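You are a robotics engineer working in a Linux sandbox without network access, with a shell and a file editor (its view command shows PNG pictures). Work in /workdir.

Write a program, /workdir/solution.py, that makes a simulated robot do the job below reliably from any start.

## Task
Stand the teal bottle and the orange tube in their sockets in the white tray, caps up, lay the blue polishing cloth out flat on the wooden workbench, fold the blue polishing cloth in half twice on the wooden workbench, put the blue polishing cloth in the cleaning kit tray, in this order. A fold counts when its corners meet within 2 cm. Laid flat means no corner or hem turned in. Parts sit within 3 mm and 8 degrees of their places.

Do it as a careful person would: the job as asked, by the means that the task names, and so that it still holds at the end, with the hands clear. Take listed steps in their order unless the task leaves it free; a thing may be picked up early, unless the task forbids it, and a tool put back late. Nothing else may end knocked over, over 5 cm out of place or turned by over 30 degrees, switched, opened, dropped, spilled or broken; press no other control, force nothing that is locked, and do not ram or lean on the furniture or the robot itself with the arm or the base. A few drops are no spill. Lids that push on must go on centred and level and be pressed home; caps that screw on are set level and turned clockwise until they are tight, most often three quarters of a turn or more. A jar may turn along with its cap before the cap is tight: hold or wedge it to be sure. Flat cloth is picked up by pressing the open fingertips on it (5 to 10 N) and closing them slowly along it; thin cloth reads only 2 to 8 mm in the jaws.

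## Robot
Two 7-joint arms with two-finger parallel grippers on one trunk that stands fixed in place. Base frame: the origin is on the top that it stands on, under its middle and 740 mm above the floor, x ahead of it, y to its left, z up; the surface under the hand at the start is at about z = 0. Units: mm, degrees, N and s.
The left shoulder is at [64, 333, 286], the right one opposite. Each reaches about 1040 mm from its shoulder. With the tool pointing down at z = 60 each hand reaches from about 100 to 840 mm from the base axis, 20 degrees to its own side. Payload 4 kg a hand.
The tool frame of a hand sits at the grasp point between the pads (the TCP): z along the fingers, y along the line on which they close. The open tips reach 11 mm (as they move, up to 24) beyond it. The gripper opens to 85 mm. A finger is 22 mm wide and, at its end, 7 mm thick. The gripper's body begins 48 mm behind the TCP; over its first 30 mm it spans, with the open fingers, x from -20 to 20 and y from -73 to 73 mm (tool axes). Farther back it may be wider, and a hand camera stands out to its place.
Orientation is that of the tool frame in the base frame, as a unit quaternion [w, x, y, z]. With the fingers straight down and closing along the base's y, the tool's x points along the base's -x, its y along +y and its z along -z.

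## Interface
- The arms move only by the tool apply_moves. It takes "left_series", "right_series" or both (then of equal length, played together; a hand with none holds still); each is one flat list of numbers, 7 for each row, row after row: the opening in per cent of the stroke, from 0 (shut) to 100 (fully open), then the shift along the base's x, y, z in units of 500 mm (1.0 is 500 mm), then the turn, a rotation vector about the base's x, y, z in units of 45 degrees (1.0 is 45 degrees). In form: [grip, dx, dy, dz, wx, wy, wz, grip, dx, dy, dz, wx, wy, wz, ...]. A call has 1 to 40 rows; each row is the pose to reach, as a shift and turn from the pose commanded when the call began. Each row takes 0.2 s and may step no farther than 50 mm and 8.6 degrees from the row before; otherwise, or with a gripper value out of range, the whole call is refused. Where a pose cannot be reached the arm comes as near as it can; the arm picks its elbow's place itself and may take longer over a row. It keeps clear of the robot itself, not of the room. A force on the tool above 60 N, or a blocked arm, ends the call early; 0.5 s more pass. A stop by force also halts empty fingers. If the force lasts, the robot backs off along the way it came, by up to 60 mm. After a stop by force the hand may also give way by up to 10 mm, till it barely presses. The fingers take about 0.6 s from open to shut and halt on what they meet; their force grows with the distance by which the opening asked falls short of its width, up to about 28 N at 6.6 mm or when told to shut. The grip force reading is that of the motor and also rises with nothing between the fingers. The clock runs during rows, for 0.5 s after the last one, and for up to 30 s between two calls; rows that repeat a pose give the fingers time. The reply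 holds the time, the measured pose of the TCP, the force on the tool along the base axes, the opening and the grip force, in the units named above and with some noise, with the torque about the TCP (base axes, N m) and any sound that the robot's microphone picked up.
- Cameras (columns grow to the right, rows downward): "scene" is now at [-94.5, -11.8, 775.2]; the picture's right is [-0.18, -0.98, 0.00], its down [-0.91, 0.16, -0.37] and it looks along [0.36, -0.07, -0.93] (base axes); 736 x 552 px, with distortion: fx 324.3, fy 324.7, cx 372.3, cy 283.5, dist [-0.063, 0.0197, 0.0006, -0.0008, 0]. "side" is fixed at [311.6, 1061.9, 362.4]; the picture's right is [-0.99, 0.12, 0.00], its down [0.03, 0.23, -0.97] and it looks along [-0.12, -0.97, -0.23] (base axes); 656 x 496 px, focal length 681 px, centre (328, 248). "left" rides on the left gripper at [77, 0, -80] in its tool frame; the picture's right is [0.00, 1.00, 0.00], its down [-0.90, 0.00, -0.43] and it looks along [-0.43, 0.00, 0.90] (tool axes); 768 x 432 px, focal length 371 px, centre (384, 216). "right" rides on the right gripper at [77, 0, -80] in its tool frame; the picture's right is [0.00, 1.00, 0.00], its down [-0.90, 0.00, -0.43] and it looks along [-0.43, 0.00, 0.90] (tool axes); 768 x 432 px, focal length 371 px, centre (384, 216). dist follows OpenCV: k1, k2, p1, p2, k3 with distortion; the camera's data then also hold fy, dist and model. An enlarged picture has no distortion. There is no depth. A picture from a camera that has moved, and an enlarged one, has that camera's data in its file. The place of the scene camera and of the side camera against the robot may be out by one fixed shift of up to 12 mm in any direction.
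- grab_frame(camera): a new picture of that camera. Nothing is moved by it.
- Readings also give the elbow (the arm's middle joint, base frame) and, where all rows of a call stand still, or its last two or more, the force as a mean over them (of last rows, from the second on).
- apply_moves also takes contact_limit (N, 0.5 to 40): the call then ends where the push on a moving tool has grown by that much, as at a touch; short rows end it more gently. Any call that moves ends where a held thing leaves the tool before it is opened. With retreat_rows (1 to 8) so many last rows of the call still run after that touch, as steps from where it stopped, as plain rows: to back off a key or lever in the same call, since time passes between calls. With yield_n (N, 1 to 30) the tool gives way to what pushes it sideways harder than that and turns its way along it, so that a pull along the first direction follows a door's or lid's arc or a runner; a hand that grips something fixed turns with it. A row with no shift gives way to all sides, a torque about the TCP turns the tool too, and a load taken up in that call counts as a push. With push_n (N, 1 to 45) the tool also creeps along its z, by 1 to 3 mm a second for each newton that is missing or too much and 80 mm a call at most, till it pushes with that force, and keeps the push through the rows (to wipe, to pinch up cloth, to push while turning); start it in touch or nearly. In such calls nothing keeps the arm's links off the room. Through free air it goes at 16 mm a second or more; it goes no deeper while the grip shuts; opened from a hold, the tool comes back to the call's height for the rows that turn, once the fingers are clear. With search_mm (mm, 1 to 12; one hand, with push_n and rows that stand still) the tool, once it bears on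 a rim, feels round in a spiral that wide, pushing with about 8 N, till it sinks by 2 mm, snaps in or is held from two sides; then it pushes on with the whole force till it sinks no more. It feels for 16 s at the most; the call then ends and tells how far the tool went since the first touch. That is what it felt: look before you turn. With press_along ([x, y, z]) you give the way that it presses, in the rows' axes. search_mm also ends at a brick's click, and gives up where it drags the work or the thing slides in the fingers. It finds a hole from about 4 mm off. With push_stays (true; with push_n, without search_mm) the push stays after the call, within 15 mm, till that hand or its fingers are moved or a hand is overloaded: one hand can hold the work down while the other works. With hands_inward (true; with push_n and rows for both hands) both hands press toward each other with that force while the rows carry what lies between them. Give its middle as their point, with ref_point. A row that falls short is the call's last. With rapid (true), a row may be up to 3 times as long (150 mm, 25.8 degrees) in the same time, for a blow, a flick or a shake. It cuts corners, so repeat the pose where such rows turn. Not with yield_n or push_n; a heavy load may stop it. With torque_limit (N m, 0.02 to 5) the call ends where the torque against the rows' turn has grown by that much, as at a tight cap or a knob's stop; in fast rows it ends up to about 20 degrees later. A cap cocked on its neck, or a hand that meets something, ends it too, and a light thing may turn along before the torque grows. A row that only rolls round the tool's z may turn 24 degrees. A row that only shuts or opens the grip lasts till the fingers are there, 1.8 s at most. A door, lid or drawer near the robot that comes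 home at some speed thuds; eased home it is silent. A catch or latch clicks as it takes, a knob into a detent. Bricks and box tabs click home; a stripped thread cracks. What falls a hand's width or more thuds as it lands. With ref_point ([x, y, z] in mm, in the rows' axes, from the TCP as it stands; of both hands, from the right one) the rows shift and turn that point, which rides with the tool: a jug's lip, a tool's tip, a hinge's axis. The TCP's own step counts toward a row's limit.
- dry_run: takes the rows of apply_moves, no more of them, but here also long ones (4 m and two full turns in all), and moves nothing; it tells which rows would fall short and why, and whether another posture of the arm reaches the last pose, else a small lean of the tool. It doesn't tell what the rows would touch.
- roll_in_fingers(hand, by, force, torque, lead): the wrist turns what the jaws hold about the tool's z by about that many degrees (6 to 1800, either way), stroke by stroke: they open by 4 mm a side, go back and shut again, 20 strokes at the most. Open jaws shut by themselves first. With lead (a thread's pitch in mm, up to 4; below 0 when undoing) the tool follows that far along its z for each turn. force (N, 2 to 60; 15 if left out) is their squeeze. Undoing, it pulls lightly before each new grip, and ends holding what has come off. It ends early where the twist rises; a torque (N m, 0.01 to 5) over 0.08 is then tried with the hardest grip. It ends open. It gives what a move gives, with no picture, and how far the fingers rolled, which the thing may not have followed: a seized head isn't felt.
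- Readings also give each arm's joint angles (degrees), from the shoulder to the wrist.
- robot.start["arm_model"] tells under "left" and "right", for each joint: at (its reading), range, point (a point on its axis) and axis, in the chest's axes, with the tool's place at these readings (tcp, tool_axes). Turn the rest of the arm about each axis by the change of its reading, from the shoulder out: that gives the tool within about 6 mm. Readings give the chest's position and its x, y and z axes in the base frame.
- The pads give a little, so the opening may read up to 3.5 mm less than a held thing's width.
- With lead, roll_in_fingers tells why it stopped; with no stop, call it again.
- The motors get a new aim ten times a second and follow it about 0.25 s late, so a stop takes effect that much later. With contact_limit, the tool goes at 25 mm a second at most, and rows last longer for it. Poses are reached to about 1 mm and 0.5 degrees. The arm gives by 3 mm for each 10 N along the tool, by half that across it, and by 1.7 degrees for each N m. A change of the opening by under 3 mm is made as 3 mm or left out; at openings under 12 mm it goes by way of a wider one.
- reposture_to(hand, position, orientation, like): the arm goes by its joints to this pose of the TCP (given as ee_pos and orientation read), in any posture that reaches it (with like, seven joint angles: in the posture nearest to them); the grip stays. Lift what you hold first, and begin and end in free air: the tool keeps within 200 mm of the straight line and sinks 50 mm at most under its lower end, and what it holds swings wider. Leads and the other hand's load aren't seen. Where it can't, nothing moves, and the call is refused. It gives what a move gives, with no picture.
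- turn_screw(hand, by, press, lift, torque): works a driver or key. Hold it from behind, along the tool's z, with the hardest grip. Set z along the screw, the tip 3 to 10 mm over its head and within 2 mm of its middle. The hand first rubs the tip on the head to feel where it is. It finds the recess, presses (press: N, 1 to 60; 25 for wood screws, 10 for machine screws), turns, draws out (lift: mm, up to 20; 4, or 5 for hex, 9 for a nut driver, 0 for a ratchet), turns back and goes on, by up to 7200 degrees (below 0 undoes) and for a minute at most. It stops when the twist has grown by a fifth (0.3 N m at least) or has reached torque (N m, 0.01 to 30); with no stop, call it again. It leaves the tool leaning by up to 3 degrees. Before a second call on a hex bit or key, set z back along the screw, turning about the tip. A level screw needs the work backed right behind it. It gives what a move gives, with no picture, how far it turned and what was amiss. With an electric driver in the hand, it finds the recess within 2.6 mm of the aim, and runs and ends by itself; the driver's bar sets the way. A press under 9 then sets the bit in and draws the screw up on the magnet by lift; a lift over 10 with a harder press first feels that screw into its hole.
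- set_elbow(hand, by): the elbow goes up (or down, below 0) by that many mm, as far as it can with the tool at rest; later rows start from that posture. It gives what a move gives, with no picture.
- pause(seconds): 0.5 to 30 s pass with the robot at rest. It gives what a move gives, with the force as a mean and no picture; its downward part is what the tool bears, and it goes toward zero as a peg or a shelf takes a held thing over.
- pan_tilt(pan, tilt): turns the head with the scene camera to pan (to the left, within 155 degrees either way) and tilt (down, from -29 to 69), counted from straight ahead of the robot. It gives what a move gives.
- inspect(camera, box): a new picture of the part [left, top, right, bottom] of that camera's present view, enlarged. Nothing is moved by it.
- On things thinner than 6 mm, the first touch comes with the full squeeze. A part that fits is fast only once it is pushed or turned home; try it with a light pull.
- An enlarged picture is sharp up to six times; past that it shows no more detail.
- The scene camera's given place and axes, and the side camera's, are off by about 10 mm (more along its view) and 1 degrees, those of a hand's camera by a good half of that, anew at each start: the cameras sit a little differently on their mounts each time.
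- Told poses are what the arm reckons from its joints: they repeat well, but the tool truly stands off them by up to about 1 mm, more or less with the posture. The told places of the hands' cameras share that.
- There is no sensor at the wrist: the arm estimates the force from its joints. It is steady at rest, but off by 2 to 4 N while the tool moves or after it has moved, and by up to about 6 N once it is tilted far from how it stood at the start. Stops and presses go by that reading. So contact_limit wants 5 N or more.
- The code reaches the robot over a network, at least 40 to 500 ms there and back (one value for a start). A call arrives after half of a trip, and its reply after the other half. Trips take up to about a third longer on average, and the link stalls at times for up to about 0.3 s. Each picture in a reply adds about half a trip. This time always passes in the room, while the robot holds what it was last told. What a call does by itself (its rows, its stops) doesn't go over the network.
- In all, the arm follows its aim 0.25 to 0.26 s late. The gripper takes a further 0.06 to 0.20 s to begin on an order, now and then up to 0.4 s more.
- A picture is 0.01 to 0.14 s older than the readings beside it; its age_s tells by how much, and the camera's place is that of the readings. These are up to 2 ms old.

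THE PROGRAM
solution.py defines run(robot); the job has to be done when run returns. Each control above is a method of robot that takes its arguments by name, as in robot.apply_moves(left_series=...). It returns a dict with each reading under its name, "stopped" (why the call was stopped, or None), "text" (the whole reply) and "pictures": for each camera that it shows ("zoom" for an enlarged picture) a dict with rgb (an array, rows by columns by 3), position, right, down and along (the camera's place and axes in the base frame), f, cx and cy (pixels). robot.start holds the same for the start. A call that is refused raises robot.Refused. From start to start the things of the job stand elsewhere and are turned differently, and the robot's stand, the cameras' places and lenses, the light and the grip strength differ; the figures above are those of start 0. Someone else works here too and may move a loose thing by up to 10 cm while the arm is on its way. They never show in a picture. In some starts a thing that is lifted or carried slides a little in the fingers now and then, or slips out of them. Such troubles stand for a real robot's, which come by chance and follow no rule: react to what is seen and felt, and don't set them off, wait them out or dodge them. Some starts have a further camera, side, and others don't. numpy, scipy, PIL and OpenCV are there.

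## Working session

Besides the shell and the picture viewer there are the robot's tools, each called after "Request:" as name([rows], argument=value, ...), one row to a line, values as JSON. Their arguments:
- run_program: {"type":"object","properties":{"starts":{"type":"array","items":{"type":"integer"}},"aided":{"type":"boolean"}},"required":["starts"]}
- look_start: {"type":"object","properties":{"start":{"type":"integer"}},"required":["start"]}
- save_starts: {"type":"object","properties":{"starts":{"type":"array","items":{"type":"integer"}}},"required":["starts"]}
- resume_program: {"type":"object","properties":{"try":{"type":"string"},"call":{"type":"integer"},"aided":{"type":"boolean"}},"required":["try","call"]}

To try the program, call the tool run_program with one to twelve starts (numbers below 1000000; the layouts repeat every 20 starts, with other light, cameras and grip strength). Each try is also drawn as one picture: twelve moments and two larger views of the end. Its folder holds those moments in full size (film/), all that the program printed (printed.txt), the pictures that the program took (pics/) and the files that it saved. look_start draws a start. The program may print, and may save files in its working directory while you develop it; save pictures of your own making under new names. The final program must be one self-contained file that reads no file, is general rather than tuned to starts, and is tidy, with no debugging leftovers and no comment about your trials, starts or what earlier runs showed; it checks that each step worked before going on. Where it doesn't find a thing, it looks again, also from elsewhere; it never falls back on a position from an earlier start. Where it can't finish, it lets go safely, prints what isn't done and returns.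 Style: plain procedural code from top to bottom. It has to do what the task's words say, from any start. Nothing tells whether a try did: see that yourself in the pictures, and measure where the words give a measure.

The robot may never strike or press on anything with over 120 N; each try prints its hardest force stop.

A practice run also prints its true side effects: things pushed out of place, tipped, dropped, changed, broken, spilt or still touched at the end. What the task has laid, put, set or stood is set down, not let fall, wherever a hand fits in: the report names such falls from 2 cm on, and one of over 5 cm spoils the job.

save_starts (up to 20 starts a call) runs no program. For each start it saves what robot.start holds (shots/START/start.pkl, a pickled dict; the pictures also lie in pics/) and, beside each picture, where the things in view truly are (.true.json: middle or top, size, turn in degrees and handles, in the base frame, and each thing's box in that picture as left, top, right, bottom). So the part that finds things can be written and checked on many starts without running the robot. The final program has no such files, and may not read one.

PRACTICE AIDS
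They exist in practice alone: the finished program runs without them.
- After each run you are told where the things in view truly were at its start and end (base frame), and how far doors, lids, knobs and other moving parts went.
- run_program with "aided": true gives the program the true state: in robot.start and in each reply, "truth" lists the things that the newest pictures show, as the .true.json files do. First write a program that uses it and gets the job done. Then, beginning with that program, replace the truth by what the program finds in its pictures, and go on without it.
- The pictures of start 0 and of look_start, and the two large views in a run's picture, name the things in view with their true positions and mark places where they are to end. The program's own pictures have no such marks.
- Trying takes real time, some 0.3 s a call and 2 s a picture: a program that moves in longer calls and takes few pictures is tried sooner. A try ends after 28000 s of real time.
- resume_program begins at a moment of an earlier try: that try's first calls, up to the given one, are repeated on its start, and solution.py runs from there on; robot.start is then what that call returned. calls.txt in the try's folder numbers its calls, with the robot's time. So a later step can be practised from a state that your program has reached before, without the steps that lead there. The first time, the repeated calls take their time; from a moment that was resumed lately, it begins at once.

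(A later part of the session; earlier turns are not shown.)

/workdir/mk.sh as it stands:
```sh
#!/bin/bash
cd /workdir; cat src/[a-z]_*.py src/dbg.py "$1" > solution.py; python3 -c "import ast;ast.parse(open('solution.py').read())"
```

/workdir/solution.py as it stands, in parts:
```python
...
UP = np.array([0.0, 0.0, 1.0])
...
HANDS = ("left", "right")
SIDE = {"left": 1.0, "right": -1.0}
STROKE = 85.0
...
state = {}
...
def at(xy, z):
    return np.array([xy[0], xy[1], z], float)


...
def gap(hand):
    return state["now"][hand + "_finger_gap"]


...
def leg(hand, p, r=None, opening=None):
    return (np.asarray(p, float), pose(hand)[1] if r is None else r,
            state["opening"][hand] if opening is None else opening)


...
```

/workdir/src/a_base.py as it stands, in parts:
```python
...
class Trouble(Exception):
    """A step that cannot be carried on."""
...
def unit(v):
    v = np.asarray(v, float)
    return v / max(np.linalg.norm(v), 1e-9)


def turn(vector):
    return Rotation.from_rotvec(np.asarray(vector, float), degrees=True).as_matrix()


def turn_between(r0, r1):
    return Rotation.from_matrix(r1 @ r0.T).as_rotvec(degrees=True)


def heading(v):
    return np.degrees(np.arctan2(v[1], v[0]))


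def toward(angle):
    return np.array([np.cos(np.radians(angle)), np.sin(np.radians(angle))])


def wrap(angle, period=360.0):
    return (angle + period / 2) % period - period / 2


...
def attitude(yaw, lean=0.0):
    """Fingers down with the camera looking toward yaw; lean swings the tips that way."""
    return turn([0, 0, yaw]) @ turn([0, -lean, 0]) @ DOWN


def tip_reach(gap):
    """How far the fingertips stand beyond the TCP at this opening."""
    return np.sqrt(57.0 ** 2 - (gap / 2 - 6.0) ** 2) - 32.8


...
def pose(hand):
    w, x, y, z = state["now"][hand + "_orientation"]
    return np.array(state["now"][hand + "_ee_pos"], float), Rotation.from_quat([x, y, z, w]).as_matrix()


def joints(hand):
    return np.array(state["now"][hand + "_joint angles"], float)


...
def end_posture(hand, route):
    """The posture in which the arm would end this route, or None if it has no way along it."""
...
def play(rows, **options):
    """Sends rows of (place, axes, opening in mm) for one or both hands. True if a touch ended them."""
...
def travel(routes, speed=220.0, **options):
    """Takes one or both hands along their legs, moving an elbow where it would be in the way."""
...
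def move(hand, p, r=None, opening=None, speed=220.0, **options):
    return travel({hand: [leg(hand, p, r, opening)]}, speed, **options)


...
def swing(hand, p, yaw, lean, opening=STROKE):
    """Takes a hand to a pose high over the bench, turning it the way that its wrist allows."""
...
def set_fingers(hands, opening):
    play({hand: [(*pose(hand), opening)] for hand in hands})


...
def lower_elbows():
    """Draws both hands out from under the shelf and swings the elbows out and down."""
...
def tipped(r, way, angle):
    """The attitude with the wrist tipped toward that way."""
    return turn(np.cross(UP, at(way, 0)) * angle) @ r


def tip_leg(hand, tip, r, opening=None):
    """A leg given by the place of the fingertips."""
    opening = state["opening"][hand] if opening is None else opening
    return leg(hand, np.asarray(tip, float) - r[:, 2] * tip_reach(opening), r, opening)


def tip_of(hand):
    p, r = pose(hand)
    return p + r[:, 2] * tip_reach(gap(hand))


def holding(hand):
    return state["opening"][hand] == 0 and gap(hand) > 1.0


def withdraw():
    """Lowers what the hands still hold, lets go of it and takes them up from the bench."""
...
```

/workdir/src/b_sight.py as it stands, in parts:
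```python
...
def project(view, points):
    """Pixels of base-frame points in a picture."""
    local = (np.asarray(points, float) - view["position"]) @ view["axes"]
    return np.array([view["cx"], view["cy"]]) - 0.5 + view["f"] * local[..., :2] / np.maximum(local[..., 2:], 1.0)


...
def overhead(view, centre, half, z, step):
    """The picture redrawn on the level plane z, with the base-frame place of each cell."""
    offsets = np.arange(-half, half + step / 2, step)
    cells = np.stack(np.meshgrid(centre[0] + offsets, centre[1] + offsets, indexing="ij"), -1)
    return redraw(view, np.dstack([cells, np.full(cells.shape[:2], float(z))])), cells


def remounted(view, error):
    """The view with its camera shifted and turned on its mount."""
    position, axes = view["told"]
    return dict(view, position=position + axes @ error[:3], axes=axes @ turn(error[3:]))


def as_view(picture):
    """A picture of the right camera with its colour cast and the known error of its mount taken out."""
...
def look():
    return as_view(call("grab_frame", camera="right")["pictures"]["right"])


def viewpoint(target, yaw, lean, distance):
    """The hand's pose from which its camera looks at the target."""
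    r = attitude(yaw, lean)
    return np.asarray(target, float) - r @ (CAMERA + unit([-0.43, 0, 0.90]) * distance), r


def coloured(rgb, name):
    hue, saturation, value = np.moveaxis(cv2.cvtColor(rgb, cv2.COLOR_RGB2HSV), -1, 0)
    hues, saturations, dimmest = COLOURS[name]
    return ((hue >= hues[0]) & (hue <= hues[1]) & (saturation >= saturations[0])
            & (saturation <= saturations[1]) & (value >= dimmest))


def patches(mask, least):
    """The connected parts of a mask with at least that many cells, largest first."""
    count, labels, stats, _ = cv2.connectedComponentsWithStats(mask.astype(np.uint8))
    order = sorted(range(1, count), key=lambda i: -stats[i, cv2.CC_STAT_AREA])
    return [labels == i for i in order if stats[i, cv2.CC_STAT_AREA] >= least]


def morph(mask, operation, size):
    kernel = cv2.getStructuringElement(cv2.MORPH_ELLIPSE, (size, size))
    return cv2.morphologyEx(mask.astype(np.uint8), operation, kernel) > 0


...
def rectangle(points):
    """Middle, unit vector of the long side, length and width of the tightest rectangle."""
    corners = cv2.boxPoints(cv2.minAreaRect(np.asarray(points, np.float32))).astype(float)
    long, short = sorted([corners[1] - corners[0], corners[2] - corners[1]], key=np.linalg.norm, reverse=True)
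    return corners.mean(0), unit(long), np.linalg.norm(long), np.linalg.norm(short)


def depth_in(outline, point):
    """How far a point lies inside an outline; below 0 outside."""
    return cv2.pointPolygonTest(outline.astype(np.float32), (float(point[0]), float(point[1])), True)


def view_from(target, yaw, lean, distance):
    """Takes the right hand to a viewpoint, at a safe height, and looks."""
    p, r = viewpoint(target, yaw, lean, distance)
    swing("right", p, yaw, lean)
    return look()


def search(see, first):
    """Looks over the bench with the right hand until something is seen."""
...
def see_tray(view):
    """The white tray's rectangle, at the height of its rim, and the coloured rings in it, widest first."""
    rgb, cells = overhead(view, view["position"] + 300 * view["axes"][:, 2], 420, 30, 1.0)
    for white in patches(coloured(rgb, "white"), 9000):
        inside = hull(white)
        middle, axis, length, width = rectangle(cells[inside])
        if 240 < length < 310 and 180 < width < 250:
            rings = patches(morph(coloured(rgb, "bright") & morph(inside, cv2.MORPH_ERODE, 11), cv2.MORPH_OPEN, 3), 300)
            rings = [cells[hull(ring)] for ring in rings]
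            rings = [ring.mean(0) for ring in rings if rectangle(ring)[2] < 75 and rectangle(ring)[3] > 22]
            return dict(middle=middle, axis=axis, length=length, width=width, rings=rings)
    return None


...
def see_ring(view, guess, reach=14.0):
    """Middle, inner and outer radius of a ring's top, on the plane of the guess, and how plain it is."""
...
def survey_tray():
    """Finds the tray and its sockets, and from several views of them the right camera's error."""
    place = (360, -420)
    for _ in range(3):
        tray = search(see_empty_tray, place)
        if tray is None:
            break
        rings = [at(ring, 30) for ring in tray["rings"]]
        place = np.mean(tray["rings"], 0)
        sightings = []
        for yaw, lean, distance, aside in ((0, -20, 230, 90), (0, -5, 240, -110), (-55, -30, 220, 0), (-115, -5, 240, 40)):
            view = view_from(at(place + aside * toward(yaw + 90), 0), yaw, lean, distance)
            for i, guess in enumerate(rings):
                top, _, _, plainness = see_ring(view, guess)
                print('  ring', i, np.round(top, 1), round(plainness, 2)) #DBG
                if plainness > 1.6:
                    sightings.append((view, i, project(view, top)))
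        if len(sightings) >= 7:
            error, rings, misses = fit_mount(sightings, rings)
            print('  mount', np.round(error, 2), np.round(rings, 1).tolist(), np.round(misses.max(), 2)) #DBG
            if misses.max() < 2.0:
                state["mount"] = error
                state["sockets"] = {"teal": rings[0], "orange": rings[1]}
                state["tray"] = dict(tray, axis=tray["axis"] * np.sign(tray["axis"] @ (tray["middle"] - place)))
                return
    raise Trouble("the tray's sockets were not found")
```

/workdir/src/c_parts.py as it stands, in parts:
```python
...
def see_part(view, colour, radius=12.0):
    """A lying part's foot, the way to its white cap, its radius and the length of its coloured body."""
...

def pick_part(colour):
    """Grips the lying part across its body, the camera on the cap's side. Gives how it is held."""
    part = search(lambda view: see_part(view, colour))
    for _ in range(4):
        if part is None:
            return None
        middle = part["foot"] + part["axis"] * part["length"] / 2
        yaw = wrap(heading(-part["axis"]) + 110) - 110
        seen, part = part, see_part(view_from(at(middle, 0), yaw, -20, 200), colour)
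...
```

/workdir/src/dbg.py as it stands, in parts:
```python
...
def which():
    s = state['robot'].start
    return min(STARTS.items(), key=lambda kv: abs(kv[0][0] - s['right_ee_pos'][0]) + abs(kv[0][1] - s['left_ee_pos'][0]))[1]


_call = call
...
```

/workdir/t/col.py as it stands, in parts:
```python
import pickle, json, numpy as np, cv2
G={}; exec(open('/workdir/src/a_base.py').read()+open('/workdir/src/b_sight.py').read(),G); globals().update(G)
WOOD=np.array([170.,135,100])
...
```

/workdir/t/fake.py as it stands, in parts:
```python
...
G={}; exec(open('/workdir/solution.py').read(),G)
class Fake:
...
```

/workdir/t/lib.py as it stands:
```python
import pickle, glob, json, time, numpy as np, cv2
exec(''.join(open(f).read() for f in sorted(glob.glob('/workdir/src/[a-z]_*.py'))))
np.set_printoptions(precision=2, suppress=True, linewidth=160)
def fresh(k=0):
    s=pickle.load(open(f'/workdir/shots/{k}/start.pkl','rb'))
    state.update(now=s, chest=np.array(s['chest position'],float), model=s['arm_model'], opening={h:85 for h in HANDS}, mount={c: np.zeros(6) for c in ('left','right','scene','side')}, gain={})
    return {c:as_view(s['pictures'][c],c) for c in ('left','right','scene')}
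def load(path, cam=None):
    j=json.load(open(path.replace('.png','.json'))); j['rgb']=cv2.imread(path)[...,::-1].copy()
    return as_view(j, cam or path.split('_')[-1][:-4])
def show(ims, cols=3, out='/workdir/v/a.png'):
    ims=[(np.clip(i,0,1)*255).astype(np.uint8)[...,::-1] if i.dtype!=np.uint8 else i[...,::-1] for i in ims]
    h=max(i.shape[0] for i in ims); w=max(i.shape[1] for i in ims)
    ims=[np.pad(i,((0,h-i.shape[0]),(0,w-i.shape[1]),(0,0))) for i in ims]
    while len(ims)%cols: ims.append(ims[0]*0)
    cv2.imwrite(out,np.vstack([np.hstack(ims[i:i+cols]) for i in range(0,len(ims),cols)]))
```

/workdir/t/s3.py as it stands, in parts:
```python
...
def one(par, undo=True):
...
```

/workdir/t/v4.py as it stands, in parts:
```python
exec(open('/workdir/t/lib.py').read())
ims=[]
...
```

```bash
cd /workdir && python3 - <<'EOF'
s=open('src/b_sight.py').read()
s=s.replace("return dict(middle=middle, axis=axis, length=length, width=width, rings=rings)","return dict(middle=middle, axis=axis, length=length, width=width, rings=rings, view=view)")
s=s.replace('''                state["tray"] = dict(tray, axis=tray["axis"] * np.sign(tray["axis"] @ (tray["middle"] - place)))
''','''                tray = see_tray(remounted(tray["view"], error)) or tray
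                state["tray"] = dict(tray, axis=tray["axis"] * np.sign(tray["axis"] @ (tray["middle"] - place)))
''')
s=s.rstrip()+'''


def locate_tray():
    """Looks at the tray again and, if it was moved, carries its sockets along."""
    old = state["tray"]
    tray = search(see_tray, old["middle"] - 60 * old["axis"])
    if tray is None:
        raise Trouble("the tray was not found again")
    spin = wrap(heading(tray["axis"]) - heading(old["axis"]), 180)
    print('  tray', np.round(tray["middle"], 1), round(spin, 1), round(tray["length"]), round(tray["width"])) #DBG
    if np.linalg.norm(tray["middle"] - old["middle"]) > 6 or abs(spin) > 3:
        for colour, socket in state["sockets"].items():
            state["sockets"][colour] = at(tray["middle"], 0) + turn([0, 0, spin]) @ (socket - at(old["middle"], 0))
        state["tray"] = dict(tray, axis=toward(heading(old["axis"]) + spin))
    return tray["view"]


'''
open('src/b_sight.py','w').write(s)

s=open('src/c_parts.py').read()
a=s.index('def pick_part(')
s=s[:a]+'''def find_part(colour):
    """Looks for the lying part, and again from close above until two looks agree."""
    place = state["tray"]["middle"] + 160 * state["tray"]["axis"] + 40 * AHEAD
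    part = search(lambda view: see_part(view, colour), place)
    for _ in range(5):
        if part is None:
            break
        middle = part["foot"] + part["axis"] * part["length"] / 2
        yaw = wrap(heading(-part["axis"]) + 110) - 110
        close = see_part(view_from(at(middle, 0), yaw, -20, 200), colour)
        print('  part', close) #DBG
        if close and np.linalg.norm(close["foot"] - part["foot"]) < 25 and close["axis"] @ part["axis"] > 0.9:
            return dict(close, yaw=yaw + wrap(heading(-close["axis"]) - yaw))
        part = close or search(lambda view: see_part(view, colour), middle)
    raise Trouble(f"the {colour} part was not found")


def pick_part(part):
    """Grips the lying part across its body, the camera on the cap's side. Gives how it is held."""
    radius, height = part["radius"], max(40.0, 0.62 * part["length"])
    spot = at(part["foot"] + height * part["axis"], radius)
    lean = float(np.clip((state["wall"] - 100 - spot[0]) / 5.4, 3, 20)) if part["axis"][0] > 0.5 else 20.0
    r = attitude(part["yaw"], lean)
    beyond = tip_reach(2 * radius) - (radius - 1.5 - 11 * np.sin(np.radians(lean))) / np.cos(np.radians(lean))
    grasp = spot - beyond * r[:, 2]
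    move("right", grasp + UP * (2 * radius + 12), r, 2 * radius + 26)
    if move("right", grasp, r, contact_limit=10):
        raise Trouble("the fingers met something on their way down")
    set_fingers(["right"], 0)
    if abs(gap("right") - 2 * radius + 1) > 4.5:
        set_fingers(["right"], 2 * radius + 26)
        raise Trouble("the fingers did not close on the part")
    look() #DBG
    return dict(part, spot=spot, lean=lean, beyond=beyond, height=height, lying=(grasp, r))


def upright_pose(held, foot, yaw):
    """The hand's pose that stands the held part with its foot at that place."""
    r = attitude(yaw, held["lean"] - 90)
    return foot + UP * held["height"] - held["beyond"] * r[:, 2], r


def seat_part(held, socket):
    """Carries the held part over its socket, turns it upright and lowers it in, or else lays it back."""
    lifted = leg("right", held["lying"][0] + UP * 110, held["lying"][1])
    travel({"right": [lifted]})
    for yaw in (-105, -90, -120, -75):
        route = [leg("right", at(held["spot"] + (socket - held["spot"]) * min(1, 1.5 * share), 190),
                     attitude(held["yaw"] + (yaw - held["yaw"]) * share, held["lean"] - 90 * share ** 2))
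                 for share in (1 / 3, 2 / 3, 1)] + [leg("right", *upright_pose(held, socket + UP * 15, yaw))]
        if end_posture("right", route) is not None:
            break
    travel({"right": route})
    look() #DBG
    seated, r = upright_pose(held, at(socket, 4), yaw)
    move("right", seated, r, contact_limit=6)
    if pose("right")[0][2] > seated[2] + 6:
        play({"right": [(*pose("right"), 0)] * 2}, push_n=10, search_mm=6, press_along=[0, 0, -1])
        print('searched', state['now']['text'][-300:]) #DBG
    print('left', np.round(pose("right")[0] - seated, 1)) #DBG
    look() #DBG
    if pose("right")[0][2] > seated[2] + 13:
        travel({"right": route[::-1] + [lifted, leg("right", held["lying"][0] + UP * 20, held["lying"][1])]})
        move("right", *held["lying"], contact_limit=6)
        raise Trouble("the part did not go into its socket")
    set_fingers(["right"], 2 * held["radius"] + 18)
    back = pose("right")[0] - 45 * r[:, 2] + UP * 10
    travel({"right": [leg("right", back), leg("right", at(back, 190)),
                      leg("right", at(socket, 210), attitude(yaw + 20, -20), STROKE)]})


def stands(view, colour):
    """Whether the picture shows the part upright in its socket: its colour above the ring, and its white cap."""
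    part, socket = state["parts"][colour], state["sockets"][colour]
    round_it = socket[:2] + part["radius"] * toward(np.arange(0, 360, 20)).T
    body = project(view, [at(xy, z) for xy in round_it for z in (socket[2] + 4, part["length"])])
    cap = project(view, [at((xy + 2 * socket[:2]) / 3, part["length"] + 14) for xy in round_it])
    shares = []
    for pixels, name in ((body, colour), (cap, "white")):
        area = cv2.fillConvexPoly(np.zeros(view["rgb"].shape[:2], np.uint8), cv2.convexHull(pixels.astype(np.int32)), 1)
        shares.append(coloured(view["rgb"], name)[area > 0].sum() / max(1, area.sum()))
    print('stands', colour, np.round(shares, 2)) #DBG
    return shares[0] > 0.15 and shares[1] > 0.4


def stand_part(colour):
    """Stands one part in its socket, beginning anew after a miss or a slip."""
    for attempt in range(6):
        try:
            if attempt:
                top, _, _, plainness = see_ring(view_from(at(state["sockets"][colour], 0), -55, -30, 230), state["sockets"][colour])
                if plainness > 1.6:
                    state["sockets"][colour] = top
            state["parts"][colour] = find_part(colour)
            seat_part(pick_part(state["parts"][colour]), state["sockets"][colour])
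        except Trouble as trouble:
            print(f"Standing the {colour} part: {trouble}")
            withdraw()
        if colour in state["parts"] and stands(locate_tray(), colour):
            return
    raise Trouble(f"the {colour} part does not stand in its socket")


'''
open('src/c_parts.py','w').write(s)
EOF
cat > src/d_cloth.py <<'EOF'
# -------------------------------------------------------- seeing the cloth

def see_cloth(view, z=2.0):
    """The outline of the cloth."""
    rgb, cells = overhead(view, view["position"] + 400 * view["axes"][:, 2], 450, z, 1.0)
    found = patches(morph(coloured(rgb, "blue"), cv2.MORPH_OPEN, 3), 4000)
    if not found:
        return None
    contour = max(cv2.findContours(found[0].astype(np.uint8), cv2.RETR_EXTERNAL, cv2.CHAIN_APPROX_NONE)[0], key=len)
    return cells[contour[:, 0, 1], contour[:, 0, 0]]


def see_wall(view):
    """Notes where the bench ends at the wall, if the picture shows it."""
    rgb, cells = overhead(view, (720, view["position"][1] + 120), 120, 0, 2.0)
    wood = np.nonzero(coloured(rgb, "wood").mean(1) > 0.5)[0]
    if len(wood) > 10 and wood[-1] < len(rgb) - 15 and rgb[wood[-1] + 12].any(1).mean() > 0.8:
        state["wall"] = cells[wood[-1], 0, 0]


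def overview(place):
    """Parks the left hand and sees the cloth's outline from above with the right one."""
    others = [(420, 60), (420, -130), (420, 200), (300, 60)]
    for _ in range(7):
        place = np.clip(place, (280, -330), (520, 200))
        p, r = viewpoint(at(place - 30 * LEFT, 0), -90, -36, 400)
        travel({"right": [leg("right", p, r, STROKE)],
                "left": [leg("left", [330, max(370, place[1] + 300), 180], attitude(20), STROKE)]})
        view = look()
        see_wall(view)
        outline = see_cloth(view)
        if outline is None and not others:
            break
        middle = others.pop(0) if outline is None else np.clip(rectangle(outline)[0], (280, -330), (520, 200))
        if outline is not None and np.linalg.norm(middle - place) < 55:
            return outline
        place = middle
    raise Trouble("the cloth was not found")


def fit_line(points):
    """A point and the direction of the line through these points, and their scatter about it."""
    middle = points.mean(0)
    _, spread, axes = np.linalg.svd(points - middle, full_matrices=False)
    return middle, axes[0], spread[-1] / np.sqrt(len(points))


def meeting(a, b):
    return a[0] + a[1] * np.linalg.lstsq(np.c_[a[1], -b[1]], b[0] - a[0], rcond=None)[0][0]


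def quadrilateral(outline):
    """Where the outline's four sides meet: far left, near left, near right and far right."""
    middle, axis, _, _ = rectangle(outline)
    lines = []
    for angle in wrap(heading(axis), 90) + np.arange(4) * 90:
        out, along = (outline - middle) @ toward(angle), (outline - middle) @ toward(angle + 90)
        side = outline[(out > 0) & (np.abs(along) < 0.75 * along.max())]
        lines.append(fit_line(side if len(side) > 5 else outline[out > 0]))
    return np.array([meeting(lines[i], lines[(i + 1) % 4]) for i in range(4)])


def outermost(outline, guess, a, b):
    """The corner of the tightest right angle, open against a and b, round the outline near the guess."""
    distances = np.linalg.norm(outline - guess, axis=1)
    near = outline[distances < distances.min() + 30]
    return a * np.percentile(near @ a, 95) + b * np.percentile(near @ b, 95)


def free_corners(outline):
    """The sharp right angles of an outline, best first: their flaw, tip and heading into the cloth."""
    found = []
    for i, point in enumerate(outline):
        edges = [fit_line(outline[(i + way * np.arange(3, 28)) % len(outline)]) for way in (1, -1)]
        a, b = (edge[1] * np.sign(edge[1] @ (edge[0] - point)) for edge in edges)
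        if abs(a @ b) < 0.6:
            tip, inward = meeting(*edges), unit(a + b)
            if depth_in(outline, tip + 15 * inward) > 0:
                flaw = edges[0][2] + edges[1][2] + 4 * abs(a @ b) + np.linalg.norm(tip - point) / 3
                found.append((flaw, tip, heading(inward)))
    corners = []
    for corner in sorted(found, key=lambda corner: corner[0]):
        if all(np.linalg.norm(corner[1] - other[1]) > 40 for other in corners):
            corners.append(corner)
    return corners


def shape_of(outline):
    """What the outline shows: the cloth "flat", in "half", in "quarters" or "crumpled"."""
    corners = quadrilateral(outline)
    sides = np.linalg.norm(corners - np.roll(corners, 1, 0), axis=1) / CLOTH
    missing = max(np.linalg.norm(outline - corner, axis=1).min() for corner in corners)
    print('shape', np.round(sides * CLOTH), round(missing), 'wall', round(state["wall"])) #DBG
    whole, halved = np.abs(sides - 1) < 0.09, np.abs(sides - 0.49) < 0.11
    if np.all(np.abs(sides - 1) < 0.05) and missing < 19:
        return "flat"
    if whole[::2].all() and halved[1::2].all() and missing < 25:
        return "half"
    if halved.all() and missing < 30:
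        return "quarters"
    return "crumpled"


def unmoved(outline, spot):
    """Whether the right camera still finds the cloth's outline round this spot where it was."""
    rgb, cells = overhead(look(), spot, 42, 3, 3.0)
    depth = np.array([depth_in(outline, cell) for cell in cells.reshape(-1, 2)])
    wrong = np.where(depth > 0, coloured(rgb, "wood").ravel(), coloured(rgb, "blue").ravel())
    print('  unmoved %.3f' % np.mean(wrong & (np.abs(depth) > 8))) #DBG
    return np.mean(wrong & (np.abs(depth) > 8)) < 0.06


# ------------------------------------------------------- handling the cloth

def hover(outline, tips, axes, widths):
    """Brings the open hands over their spots and makes sure that the cloth is still under them."""
    travel({hand: [tip_leg(hand, at(tips[hand], 60), axes[hand], widths[hand])] for hand in tips})
    if "right" in tips and not unmoved(outline, tips["right"][:2]):
        raise Trouble("the cloth has been moved")


def pinch(outline, spots, axes, width, push):
    """Presses the open fingertips on the cloth and closes them evenly along it."""
    hover(outline, spots, axes, dict.fromkeys(spots, width))
    hands = list(spots)
    for width in (width, width + 6):
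        travel({hand: [tip_leg(hand, at(spots[hand], z), axes[hand], width) for z in (14, 7)] for hand in hands})
        openings = [width] * 4 + [0.7 * width, 0.4 * width] + [0] * 3
        play({hand: [(*pose(hand), opening) for opening in openings] for hand in hands}, push_n=push)
        hands = [hand for hand in hands if not holding(hand)]
        if not hands:
            return
        print('missed', hands) #DBG
        travel({hand: [tip_leg(hand, at(spots[hand], 25), axes[hand], width)] for hand in hands})
    raise Trouble("the fingers took up no cloth")


def nip(outline, edges, inward, depths, axes, push, roll):
    """Takes up all layers at an edge: one finger stays on the cloth, the other rolls in from the bare bench."""
    def place(hand, opening):
        r = tipped(axes[hand], -inward, np.degrees(np.arctan2(roll, max(opening, 14) + 7)))
        outward = unit(np.cross(r[:, 2], np.cross(at(-inward, 0), r[:, 2])))
        return at(edges[hand] + depths[hand] * inward, 0) + outward * opening / 2, r

    widths = {hand: depths[hand] + 7 + roll for hand in edges}
    first = {hand: place(hand, widths[hand]) for hand in edges}
    hover(outline, {hand: first[hand][0] for hand in edges}, {hand: first[hand][1] for hand in edges}, widths)
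    travel({hand: [tip_leg(hand, first[hand][0] + (9 + roll / 2) * UP, first[hand][1])] for hand in edges})
    asked = [1, 1, 1, 1, 0.8, 0.6, 0.4, 0.24, 0, 0, 0]
    reached = [1, 1, 1, 0.8, 0.6, 0.4, 0.24, 0.1, 0.1, 0.1, 0.1]
    rows = {hand: [] for hand in edges}
    for hand in edges:
        origin = pose(hand)[0] + 14 * first[hand][1][:, 2] - first[hand][0]
        for share, lagging in zip(asked, reached):
            tip, r = place(hand, lagging * widths[hand])
            rows[hand].append((origin + tip - 14 * r[:, 2], r, share * widths[hand]))
    play(rows, push_n=push)
    print('held', [gap(hand) for hand in edges]) #DBG
    if not all(holding(hand) for hand in edges):
        raise Trouble("the fingers took up no cloth")


def let_go(axes, way, opening):
    """Opens the fingers on the laid cloth and draws them out of it."""
    set_fingers(axes, opening)
    travel({hand: [leg(hand, pose(hand)[0] - 30 * pose(hand)[1][:, 2] + at(8 * way, 0)),
                   leg(hand, at(pose(hand)[0][:2] + 25 * way, 110), axes[hand])] for hand in axes})


def smooth(ends, axes, way, floor=0.0):
    """Strokes the top layers out to these ends: one finger holds them while the other opens away from it."""
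    def stroke(hand, short, z, opening):
        return tip_leg(hand, at(ends[hand] - short * way, floor + z), tipped(axes[hand], way, -4), opening)

    travel({hand: [stroke(hand, 72, 55, 0), stroke(hand, 72, 4, 0)] for hand in ends}, 160.0)
    play({hand: [stroke(hand, 72 - opening / 2, 4 + opening / 29, opening) for opening in np.arange(1, 10) * 80 / 9]
          for hand in ends})
    travel({hand: [stroke(hand, 32, 50, 80), stroke(hand, 10, 55, 0)] for hand in ends})
    dbg_report('opened') #DBG
    r = tipped(axes["right"], way, 15)
    travel({"right": [tip_leg("right", at(ends["right"] - 4 * way, floor + z), r, 0) for z in (35, 2, 2, 2, 2, 55)]}, 100.0)


def work_middle():
    """The line on the bench, beside the tray, along which the cloth is worked."""
    return float(np.clip(state["tray"]["middle"][1] + 435, 0, 65))


def spread(outline):
    """Lifts the cloth by two corners, lets it hang out and lays it by drawing it forward over the bench."""
    corners = free_corners(outline)
    print('corners', [(round(f, 1), *np.round(p), round(b)) for f, p, b in corners[:4]]) #DBG
    pairs = [dict(left=a, right=b) for a in corners for b in corners
             if a[1][1] > b[1][1] and 130 < np.linalg.norm(a[1] - b[1]) < 1.05 * CLOTH]
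    if pairs:
        chosen = min(pairs, key=lambda pair: sum(flaw - tip[0] / 100 for flaw, tip, _ in pair.values()))
    else:
        tip = outline[outline[:, 0].argmax()]
        chosen = dict(right=corners[0] if corners else (0, tip, heading(outline.mean(0) - tip)))
    spots, first, last = {}, {}, {}
    for hand, (_, tip, inward) in chosen.items():
        inward += V['twist'][hand] #DBG
        spots[hand] = tip + 7 * toward(inward)
        yaw = SIDE[hand] * (wrap(SIDE[hand] * inward + 90 - 20, 180) + 20)
        first[hand] = attitude(yaw)
        last[hand] = attitude(-SIDE[hand] * 45)
    pinch(outline, spots, first, 54, 8)
    middle, half = work_middle(), CLOTH / 2 - 20

    def hold(hand, x, z, tilt, slant=0.0):
        across, sag = half * toward(slant)
        tip = [x, middle + SIDE[hand] * across, z - 2 * sag * (hand == "right")]
        return tip_leg(hand, tip, turn([0.3 * slant, 0, 0]) @ tipped(last[hand], AHEAD, tilt))

    travel({hand: [leg(hand, at(pose(hand)[0], 110)), hold(hand, 320, 200, 20), hold(hand, 200, 282, 38)]
            for hand in spots}, 150.0)
    # Hanging askew for a moment takes some of the skew out of the weave.
    travel({hand: [hold(hand, 200, 312, 45, V['slant'])] * 3 + [hold(hand, 200, 282, 38)] for hand in spots}, 150.0)
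    path = ((295, 238, 26), (470, 62, 8), (525, 28, V['tilt'] / 2), (545, 26, V['tilt']))
    travel({hand: [hold(hand, *point) for point in path] for hand in spots}, 130.0)
    set_fingers(spots, 40)
    travel({hand: [leg(hand, at(pose(hand)[0], 80))] for hand in spots})
    return np.array([425, middle])


def fold_once(outline):
    """Lifts the flat cloth by the ends of its middle line, so that it hangs in half, and lays it toward the robot."""
    far_left, near_left, near_right, far_right = quadrilateral(outline)
    across = unit(near_left - near_right)
    middle = (near_left + near_right) / 2 + CLOTH / 2 * unit(far_left - near_left + far_right - near_right)
    spots = {hand: middle + SIDE[hand] * (CLOTH / 2 - 15) * across for hand in HANDS}
    pinch(outline, spots, {hand: attitude(heading(across) - 90 + SIDE[hand] * 90) for hand in HANDS}, 68, 9)
    axes = {hand: attitude(SIDE[hand] * 90) for hand in HANDS}
    crease = np.array([min(state["wall"], 740) - 388, work_middle()])

    def hold(hand, short, z, tilt):
        tip = crease + short * AHEAD + SIDE[hand] * (CLOTH / 2 - 15) * LEFT
        return tip_leg(hand, at(tip, z), tipped(axes[hand], -AHEAD, tilt))

    travel({hand: [tip_leg(hand, at(tip_of(hand), 137), pose(hand)[1]), hold(hand, 207, 132, 18)] for hand in HANDS}, 140.0)
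    path = ((97, 98, 18), (47, 58, 15), (15, 24, 15), (0, 7, 15))
    travel({hand: [hold(hand, *point) for point in path] for hand in HANDS}, 110.0)
    let_go(axes, -AHEAD / 2, 30)
    return crease + 58 * AHEAD


def fold_again(outline):
    """Takes the strip's left end at both its corners, turns it over onto the right end and smooths it."""
    far_left, near_left, near_right, far_right = quadrilateral(outline)
    way = unit(far_right - far_left)
    out = toward(heading(way) + 90)
    axes = {"right": attitude(heading(out) - 180, 6), "left": attitude(heading(out), 6)}
    edges = {"right": outermost(outline, far_left, -way, out) - V['side'] * out}
    apart = max(88.0, (edges["right"] - near_left) @ out - 20)
    edges["left"] = near_left + ((edges["right"] - near_left) @ out - apart) * out
    ends = {"right": outermost(outline, far_right, way, out) - V['side'] * out - V['short'] * way}
    ends["left"] = near_right + ((ends["right"] - near_right) @ out - apart) * out
    print('apart %d' % apart) #DBG
    depths = {"right": V['depth'], "left": 41}
    travel({"right": [leg("right", at(edges["right"] + 220 * way, 170), attitude(-150))],
            "left": [leg("left", at(edges["left"] - 100 * way - 25 * out, 150), attitude(10))]})
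    nip(outline, edges, way, depths, axes, 9, 1.2)
    dbg_report('nipped') #DBG

    def hold(hand, share, z, turned):
        first, last = edges[hand] + (depths[hand] - 2) * way, ends[hand] - (depths[hand] - {"right": 13, "left": 7}[hand]) * way
        r = tipped(axes[hand], way, turned * {"right": 55, "left": 36}[hand])
        return tip_leg(hand, at(first + share * (last - first), z), r)

    path = ((0.04, 30, 0), (0.2, 68, 0.1), (0.45, 84, 0.45), (0.7, 72, 0.8), (0.9, 42, 0.93), (1, 21, 1))
    travel({hand: [hold(hand, *point) for point in path] for hand in HANDS}, 125.0)
    dbg_report('laid') #DBG
    set_fingers(HANDS, 24)
    travel({hand: [leg(hand, pose(hand)[0] + at(25 * way, 6)), leg(hand, pose(hand)[0] + at(45 * way, 30)),
                   tip_leg(hand, at(ends[hand] - 50 * way, 65), axes[hand], 0)] for hand in HANDS}, 110.0)
    smooth({"right": ends["right"] + 2 * out, "left": ends["left"] + 4 * out}, axes, way)
    travel({"left": [leg("left", at(ends["left"] - 340 * way - 20 * out, 150), attitude(20), STROKE)],
            "right": [leg("right", at(ends["right"], 170), attitude(-140), STROKE)]})
    return ends["right"] - 70 * way - 50 * out


def compartment():
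    """The middle of the tray's large compartment."""
    tray = state["tray"]
    divider = (state["sockets"]["teal"][:2] - tray["middle"]) @ tray["axis"] + 34
    return tray["middle"] + (divider + tray["length"] / 2 - 2) / 2 * tray["axis"]


def put_away(outline):
    """Takes the folded cloth by its four corners together and lays it in the tray along its diagonal."""
    corners = quadrilateral(outline)
    i = {'S': 3, 'K': 1}[V['grip']] #DBG
    lead = unit(unit(corners[i] - corners[i - 1]) + unit(corners[i] - corners[i - 3]))
    corner = outermost(outline, corners[i], toward(heading(lead) + 45), toward(heading(lead) - 45))
    corner += lead * ((outline @ lead).max() - corner @ lead)
    way = toward(heading(state["tray"]["axis"]) - {'S': 135, 'K': 225}[V['grip']])
    yaw, depth, middle = wrap(heading(lead) - 90 + 135, 180) - 135, V['D'], compartment()
    spin = wrap(heading(way) - heading(lead))
    swing("right", at(corner, 150), yaw, 0, depth + 10)
    nip(outline, {"right": corner}, -lead, {"right": depth}, {"right": attitude(yaw)}, 10, 2.5)
    dbg_report('nipped') #DBG
    here, r = tip_of("right")[:2], attitude(yaw + spin)

    def hold(along, z, tilt):
        return tip_leg("right", at(middle + along * way, z), tipped(r, way, tilt))

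    travel({"right": [tip_leg("right", at(here - 25 * lead, 70), attitude(yaw)),
                      tip_leg("right", at(here - 30 * lead, 200), attitude(yaw)),
                      tip_leg("right", at((here + middle - 100 * way) / 2, 200), tipped(attitude(yaw + spin / 2), way, 14)),
                      hold(-100, 200, 27), hold(-100, 183, 28)]}, 150.0)
    travel({"right": [hold(-65, 135, 25), hold(70 - depth, 80, 25), hold(106 - depth, V['zend'], 20)]}, 110.0)
    let_go({"right": r}, 0.3 * way, 36)
    outline = see_cloth(view_from(at(middle, 0), -90, -25, 300), 8)
    dbg_report('in tray') #DBG
    if V['smooth'] and outline is not None:
        way = toward(heading(state["tray"]["axis"]) - {'S': 135, 'K': 45}[V['grip']])
        end = outermost(outline, middle + 100 * way, toward(heading(way) + 45), toward(heading(way) - 45)) - 16 * way
        r = attitude(heading(way) - 90)
        swing("right", at(end - 72 * way, 150), heading(way) - 90, 0, 0)
        smooth({"right": end}, {"right": r}, way, 4.0)
        move("right", at(pose("right")[0], 160))
        view_from(at(middle, 0), -90, -25, 300)
        dbg_report('smoothed') #DBG
    return middle


EOF
cat > src/dbg.py.new <<'EOF'


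_print = print
_log = open('log.txt', 'w')
def print(*a):
    _print(*a, file=_log, flush=True)
    if a and not str(a[0]).startswith(' '): _print(*a)
np.set_printoptions(legacy='1.25', suppress=True)


def trace(reply, hands, goals={}):
    for h, g in goals.items():
        e = np.linalg.norm(pose(h)[0] - g[0]); a = np.linalg.norm(turn_between(pose(h)[1], g[1]))
        if (e > 12 or a > 4) and not reply['stopped']: print('  SHORT', h, round(e), round(a), np.round(joints(h)), reply['text'].splitlines()[-1][:200])
    print('  t%.0f' % reply['time'], *['%s p%s g%.1f F%s el%d' % (h[0], np.round(reply[h+'_ee_pos']).astype(int), reply[h+'_finger_gap'], np.round(reply[h+'_contact_force']).astype(int), reply[h+'_elbow'][2]) for h in hands], reply['stopped'] or '', *[k for k in reply if 'leant' in k or 'sound' in k or 'heard' in k or 'short' in k])


def I(v): return ' '.join('%d' % x for x in np.round(np.ravel(v)))


def dbg_report(name, fresh=True):
    if 'true' not in state or (name in V.get('skip', ())): return
    if fresh and name not in ('in tray', 'smoothed'): look()
    C = state['true']; D = C[:, None] - C[None]
    if name == 'flat': print(name, I(C), 'sides', I([np.linalg.norm(C[i] - C[i - 1]) for i in range(4)]), 'open', state['open'], 'top', state['top'])
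    elif name == 'half': print(name, 'L', I(C[3] - C[0]), 'R', I(C[2] - C[1]), 'at', I(C[0, :2]), I(C[1, :2]))
    else: print(name, 'x', I(C[:, 0] - C[1, 0]), 'y', I(C[:, 1] - C[1, 1]), 'z', I(C[:, 2]), '= %d / %d' % (np.linalg.norm(D[..., :2], axis=-1).max(), np.linalg.norm(D, axis=-1).max()), 't%d' % state['now']['time'])

EOF
sed -n '/^STARTS/,/^_call/p' src/dbg.py >> src/dbg.py.new; cat >> src/dbg.py.new <<'EOF'
def call(name, **arguments):
    reply = _call(name, **arguments)
    if name == 'grab_frame':
        for c in reply.get('truth', []):
            if c['name'] == 'blue polishing cloth':
                state.update(true=np.array(c['own_corners'], float), open=c['lies_open'], top=c['top_z'])
                print('  TRUTH', np.round(c['own_corners']).astype(int).tolist(), 'open', c['lies_open'], 'top', c['top_z'])
            elif 'mist' in c['name'] or 'swab' in c['name']:
                print('  PART', c['name'][:6], c.get('centre'), c.get('yaw'), c.get('tilt'))
    return reply


EOF
mv src/dbg.py.new src/dbg.py; python3 -c "import numpy; print(numpy.__version__)"
cat > src/e_job.py <<'EOF'
# ----------------------------------------------------------------- the job

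def lies_in_tray():
    """Whether the cloth lies, still folded, within the tray's large compartment."""
    outline = see_cloth(view_from(at(compartment(), 0), -90, -25, 300), 8)
    if outline is None:
        return False
    along = state["tray"]["axis"]
    reach = np.abs((outline - compartment()) @ np.array([along, [-along[1], along[0]]]).T).max()
    print('reach %d' % reach) #DBG
    return reach < 102 and shape_of(outline) == "quarters"


def do_cloth():
    """Takes the cloth on from shape to shape; from the start again where a step has not given its shape."""
    shapes = ["crumpled", "flat", "half", "quarters"]
    actions = [spread, fold_once, fold_again, put_away]
    place, stage = np.array([380.0, work_middle()]), 0
    for _ in range(V['rounds']):
        outline = overview(place)
        seen = shapes.index(shape_of(outline))
        if stage or _: dbg_report(shapes[stage + 1] if stage < 3 else 'again', False) #DBG
        stage = seen if seen <= stage + 1 else 0
        try:
            place = actions[stage](outline)
        except Trouble as trouble:
            print(f"Working on the cloth ({shapes[stage]}): {trouble}")
            withdraw()
            place = rectangle(outline)[0]
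        if stage == 3 and lies_in_tray():
            return
    raise Trouble("the cloth is not lying folded in the tray")


def begin(robot):
    start = robot.start
    state.update(robot=robot, now=start, model=start["arm_model"], chest=np.array(start["chest position"], float),
                 opening=dict.fromkeys(HANDS, STROKE), mount=np.zeros(6), wall=715.0, parts={})
    as_view(start["pictures"]["right"])


EOF
cat > t/r1.py <<'EOF'
ORDER = [0, 1, 2, 4, 5, 6, 7, 8, 9, 10, 3, 17]
V = dict(twist={'left': -28, 'right': 6}, slant=30, tilt=0, side=18, short=4, depth=45, grip='S', D=54, zend=18, smooth=True, rounds=5, skip=('opened',))


def run(robot):
    begin(robot)
    i = ORDER.index(which())
    V.update(twist={'left': (-28, 0)[i % 2], 'right': 6}, tilt=(0, -25)[i // 2 % 2], grip='SKS'[i % 3], D=(54, 58, 60)[i % 3])
    print('V', V['twist']['left'], V['tilt'], V['grip'], V['D'])
    try:
        lower_elbows()
        survey_tray()
        do_cloth()
    except Trouble as e:
        print('TROUBLE', e)
EOF
./mk.sh t/r1.py; sed -i 's/^def fresh.*/def fresh(k=0):/' t/lib.py; python3 - <<'EOF'
s=open('/workdir/t/lib.py').read()
a=s.index('def fresh'); b=s.index('def show')
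s=s[:a]+'''def trace(*a): pass
def dbg_report(*a): pass
def fresh(k=0):
    s=pickle.load(open(f'/workdir/shots/{k}/start.pkl','rb')); state.pop('gain',0)
    state.update(now=s, chest=np.array(s['chest position'],float), model=s['arm_model'], opening={h:85 for h in HANDS}, mount=np.zeros(6), wall=715.)
def load(path):
    j=json.load(open(path.replace('.png','.json'))); j['rgb']=cv2.imread(path)[...,::-1].copy()
    return as_view(j)
def run_dir(d):
    """sets gain and mount of a run; gives its right pictures"""
    fresh(0); F=sorted(glob.glob(d+'/pics/*_right.png')); load(F[0])
    try:
        for l in open(d+'/log.txt'):
            if l.startswith('  mount'): state['mount']=np.array(l.split('[')[1].split(']')[0].split(),float)
    except FileNotFoundError: pass
    return F
'''+s[b:]
open('/workdir/t/lib.py','w').write(s)
EOF
```

```text
2.3.5
```

```bash
cd /workdir && python3 - <<'EOF'
s=open('src/d_cloth.py').read()
s=s.replace("last[hand] = attitude(-SIDE[hand] * 45)","last[hand] = attitude(yaw + wrap(-SIDE[hand] * 45 - yaw, 180))")
open('src/d_cloth.py','w').write(s)
s=open('src/e_job.py').read()
s=s.replace('''        seen = shapes''','''        if clear_of_tray(outline) < 10:
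            break
        seen = shapes''')
s=s.replace('''def do_cloth''','''def clear_of_tray(outline):
    """How far the outline keeps from the tray."""
    tray = state["tray"]
    local = (outline - tray["middle"]) @ np.array([tray["axis"], toward(heading(tray["axis"]) + 90)]).T
    return (np.abs(local) - [tray["length"] / 2, tray["width"] / 2]).max(1).min()


def do_cloth''')
open('src/e_job.py','w').write(s)
EOF
cat > t/fake6.py <<'EOF'
import sys,os,glob,json,cv2; sys.path.insert(0,'/workdir/t')
from fake import *
k=int(sys.argv[1]); off=np.array({3:(0,50),17:(-50,-50)}.get(k,(0,0)),float); st=G['state']
f=Fake(k,[[[296,162,13],[351,89,1],[385,-76,1],[431,176,1]]]*2)
def poly(P):
    P=np.array(P,float); return np.vstack([np.linspace(P[i],P[(i+1)%len(P)],int(np.linalg.norm(P[i]-P[(i+1)%len(P)])),endpoint=False) for i in range(len(P))])
def sq(x0,x1,y0,y1): return poly([[x1,y1],[x0,y1],[x0,y0],[x1,y0]])
def survey():
    st['tray']=dict(middle=off+[340,-385],axis=np.array([0,1.]),length=272,width=212); st['sockets']={'teal':np.r_[off+[299.5,-487],27.5],'orange':np.r_[off+[389.3,-487],27.5]}
    G['view_from'](np.r_[off+[345,-487],0],-115,-5,240)
G['survey_tray']=survey; G['unmoved']=lambda *a:True
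def wall(v): st['wall']=738+off[0]
G['see_wall']=wall
crumple=poly(np.array([[431,176],[385,154],[300,170],[290,120],[340,-20],[385,-76],[440,-28],[470,90]])+off)
stage=[0]
for i,n in enumerate(('spread','fold_once','fold_again','put_away')):
    def wrapd(fn=G[n],i=i,n=n):
        def g(o):
            t=f.t; r=fn(o); stage[0]=i+1; print('==',n,round(f.t-t)); return r
        return g
    G[n]=wrapd()
def see(v,z=2):
    y=G['work_middle'](); x=350+off[0]
    return [crumple,sq(280,570,y-140,y+150),sq(x-5,x+122,y-140,y+150),sq(x-5,x+128,y-145,y),sq(270,410,-425,-285)+off][stage[0]]
G['see_cloth']=see
if len(sys.argv)>2: G['print']=print
G['run'](f)
print(round(f.t),{h:np.round(G["joints"](h)).tolist() for h in G["HANDS"]})
EOF
./mk.sh t/r1.py; cd /tmp; for k in 0 1 3 17; do echo "--- $k"; python3 /workdir/t/fake6.py $k 2>&1 | grep -v -E "^(nipped|laid|flat|half|quarters|held|in tray|smoothed|shape|corners)" | tail -12; grep -c elbow log.txt; done
```

```text
--- 0
V -28 0 S 54
== spread 20
== fold_once 19
apart 89
== fold_again 33
== put_away 36
reach 73
148 {'left': [-63.0, 60.0, -110.0, 126.0, 55.0, 87.0, 93.0], 'right': [-77.0, 79.0, -118.0, 117.0, 50.0, 90.0, 40.0]}
6
--- 1
V 0 0 K 58
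== spread 20
== fold_once 19
apart 89
== fold_again 37
Working on the cloth (quarters): an arm has no way to its next pose
reach 402
again x -55 0 34 80 y 73 0 -165 87 z 13 1 1 1 = 256 / 256 t144
Working on the cloth (quarters): an arm has no way to its next pose
reach 402
TROUBLE the cloth is not lying folded in the tray
173 {'left': [-60.0, 66.0, -114.0, 126.0, 56.0, 94.0, 88.0], 'right': [-83.0, 67.0, -106.0, 117.0, 43.0, 77.0, 53.0]}
13
--- 3
V -28 -25 K 58
== spread 21
Working on the cloth (flat): an arm has no way to its next pose
Working on the cloth (flat): an arm has no way to its next pose
Working on the cloth (flat): an arm has no way to its next pose
Working on the cloth (flat): an arm has no way to its next pose
TROUBLE the cloth is not lying folded in the tray
144 {'left': [-25.0, 66.0, -110.0, 117.0, 59.0, 95.0, -8.0], 'right': [-4.0, 63.0, -101.0, 105.0, 62.0, 92.0, -14.0]}
4
--- 17
V 0 -25 S 60
== spread 21
== fold_once 21
apart 89
== fold_again 36
== put_away 40
reach 73
157 {'left': [-61.0, 65.0, -113.0, 126.0, 56.0, 92.0, 89.0], 'right': [-85.0, 85.0, -125.0, 119.0, 48.0, 100.0, 43.0]}
10
```

```bash
cd /tmp; python3 /workdir/t/fake6.py 3 v 2>&1 | grep -v TRUTH | sed -n '/== spread/,/Working/p' | cut -c1-150; python3 /workdir/t/fake6.py 1 v 2>&1 | grep -v TRUTH | sed -n '/== fold_again/,/Working/p' | cut -c1-150
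```

```text
== spread 21
  t53 r p[448 -54 241] g85.0 F[0 0 0] el412 l p[373 332 159] g85.0 F[0 0 0] el521 
  t54 r p[425 -53 283] g85.0 F[0 0 0] el433 l p[330 370 180] g85.0 F[0 0 0] el526 
shape [290. 290. 290. 290.] 0 wall 738
flat 296 162 13 351 89 1 385 -76 1 431 176 1 sides 136 92 168 256 open 0 top 0
  elbow left -50 9 9
  t59 l p[425 200  77] g68.0 F[0 0 0] el513 r p[425 -60  77] g68.0 F[0 0 0] el433 
  t60 l p[425 200  24] g68.0 F[0 0 0] el482 r p[425 -60  24] g68.0 F[0 0 0] el401 
  t63 l p[425 200  24] g2.3 F[0 0 0] el482 r p[425 -60  24] g2.3 F[0 0 0] el401 
  elbow left -50 10 10
  t68 l p[550 195 155] g2.3 F[0 0 0] el507 r p[550 -65 155] g2.3 F[0 0 0] el482 
  t71 l p[351 195  39] g2.3 F[0 0 0] el487 r p[351 -65  39] g2.3 F[0 0 0] el457 
Working on the cloth (flat): an arm has no way to its next pose
== fold_again 37
  t116 r p[ 404 -134  283] g85.0 F[0 0 0] el420 l p[330 370 180] g85.0 F[0 0 0] el462 
shape [145. 133. 145. 133.] 0 wall 738
quarters x -55 0 34 80 y 73 0 -165 87 z 13 1 1 1 = 256 / 256 t115
  t118 r p[345  50 150] g68.0 F[0 0 0] el536 
  t119 r p[362  33  77] g67.5 F[0 0 0] el505 
  t121 r p[362  33  26] g67.5 F[0 0 0] el478 
  t124 r p[382  13  27] g2.3 F[0 0 0] el485 
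held [2.3]
nipped x -55 0 34 80 y 73 0 -165 87 z 13 1 1 1 = 256 / 256 t123
  elbow right -50 21 21
  t131 r p[ 403 -289  204] g2.3 F[0 0 0] el332 
  elbow right 150 6 12
  t135 r p[ 346 -346  124] g2.3 F[0 0 0] el425 
Working on the cloth (quarters): an arm has no way to its next pose
```

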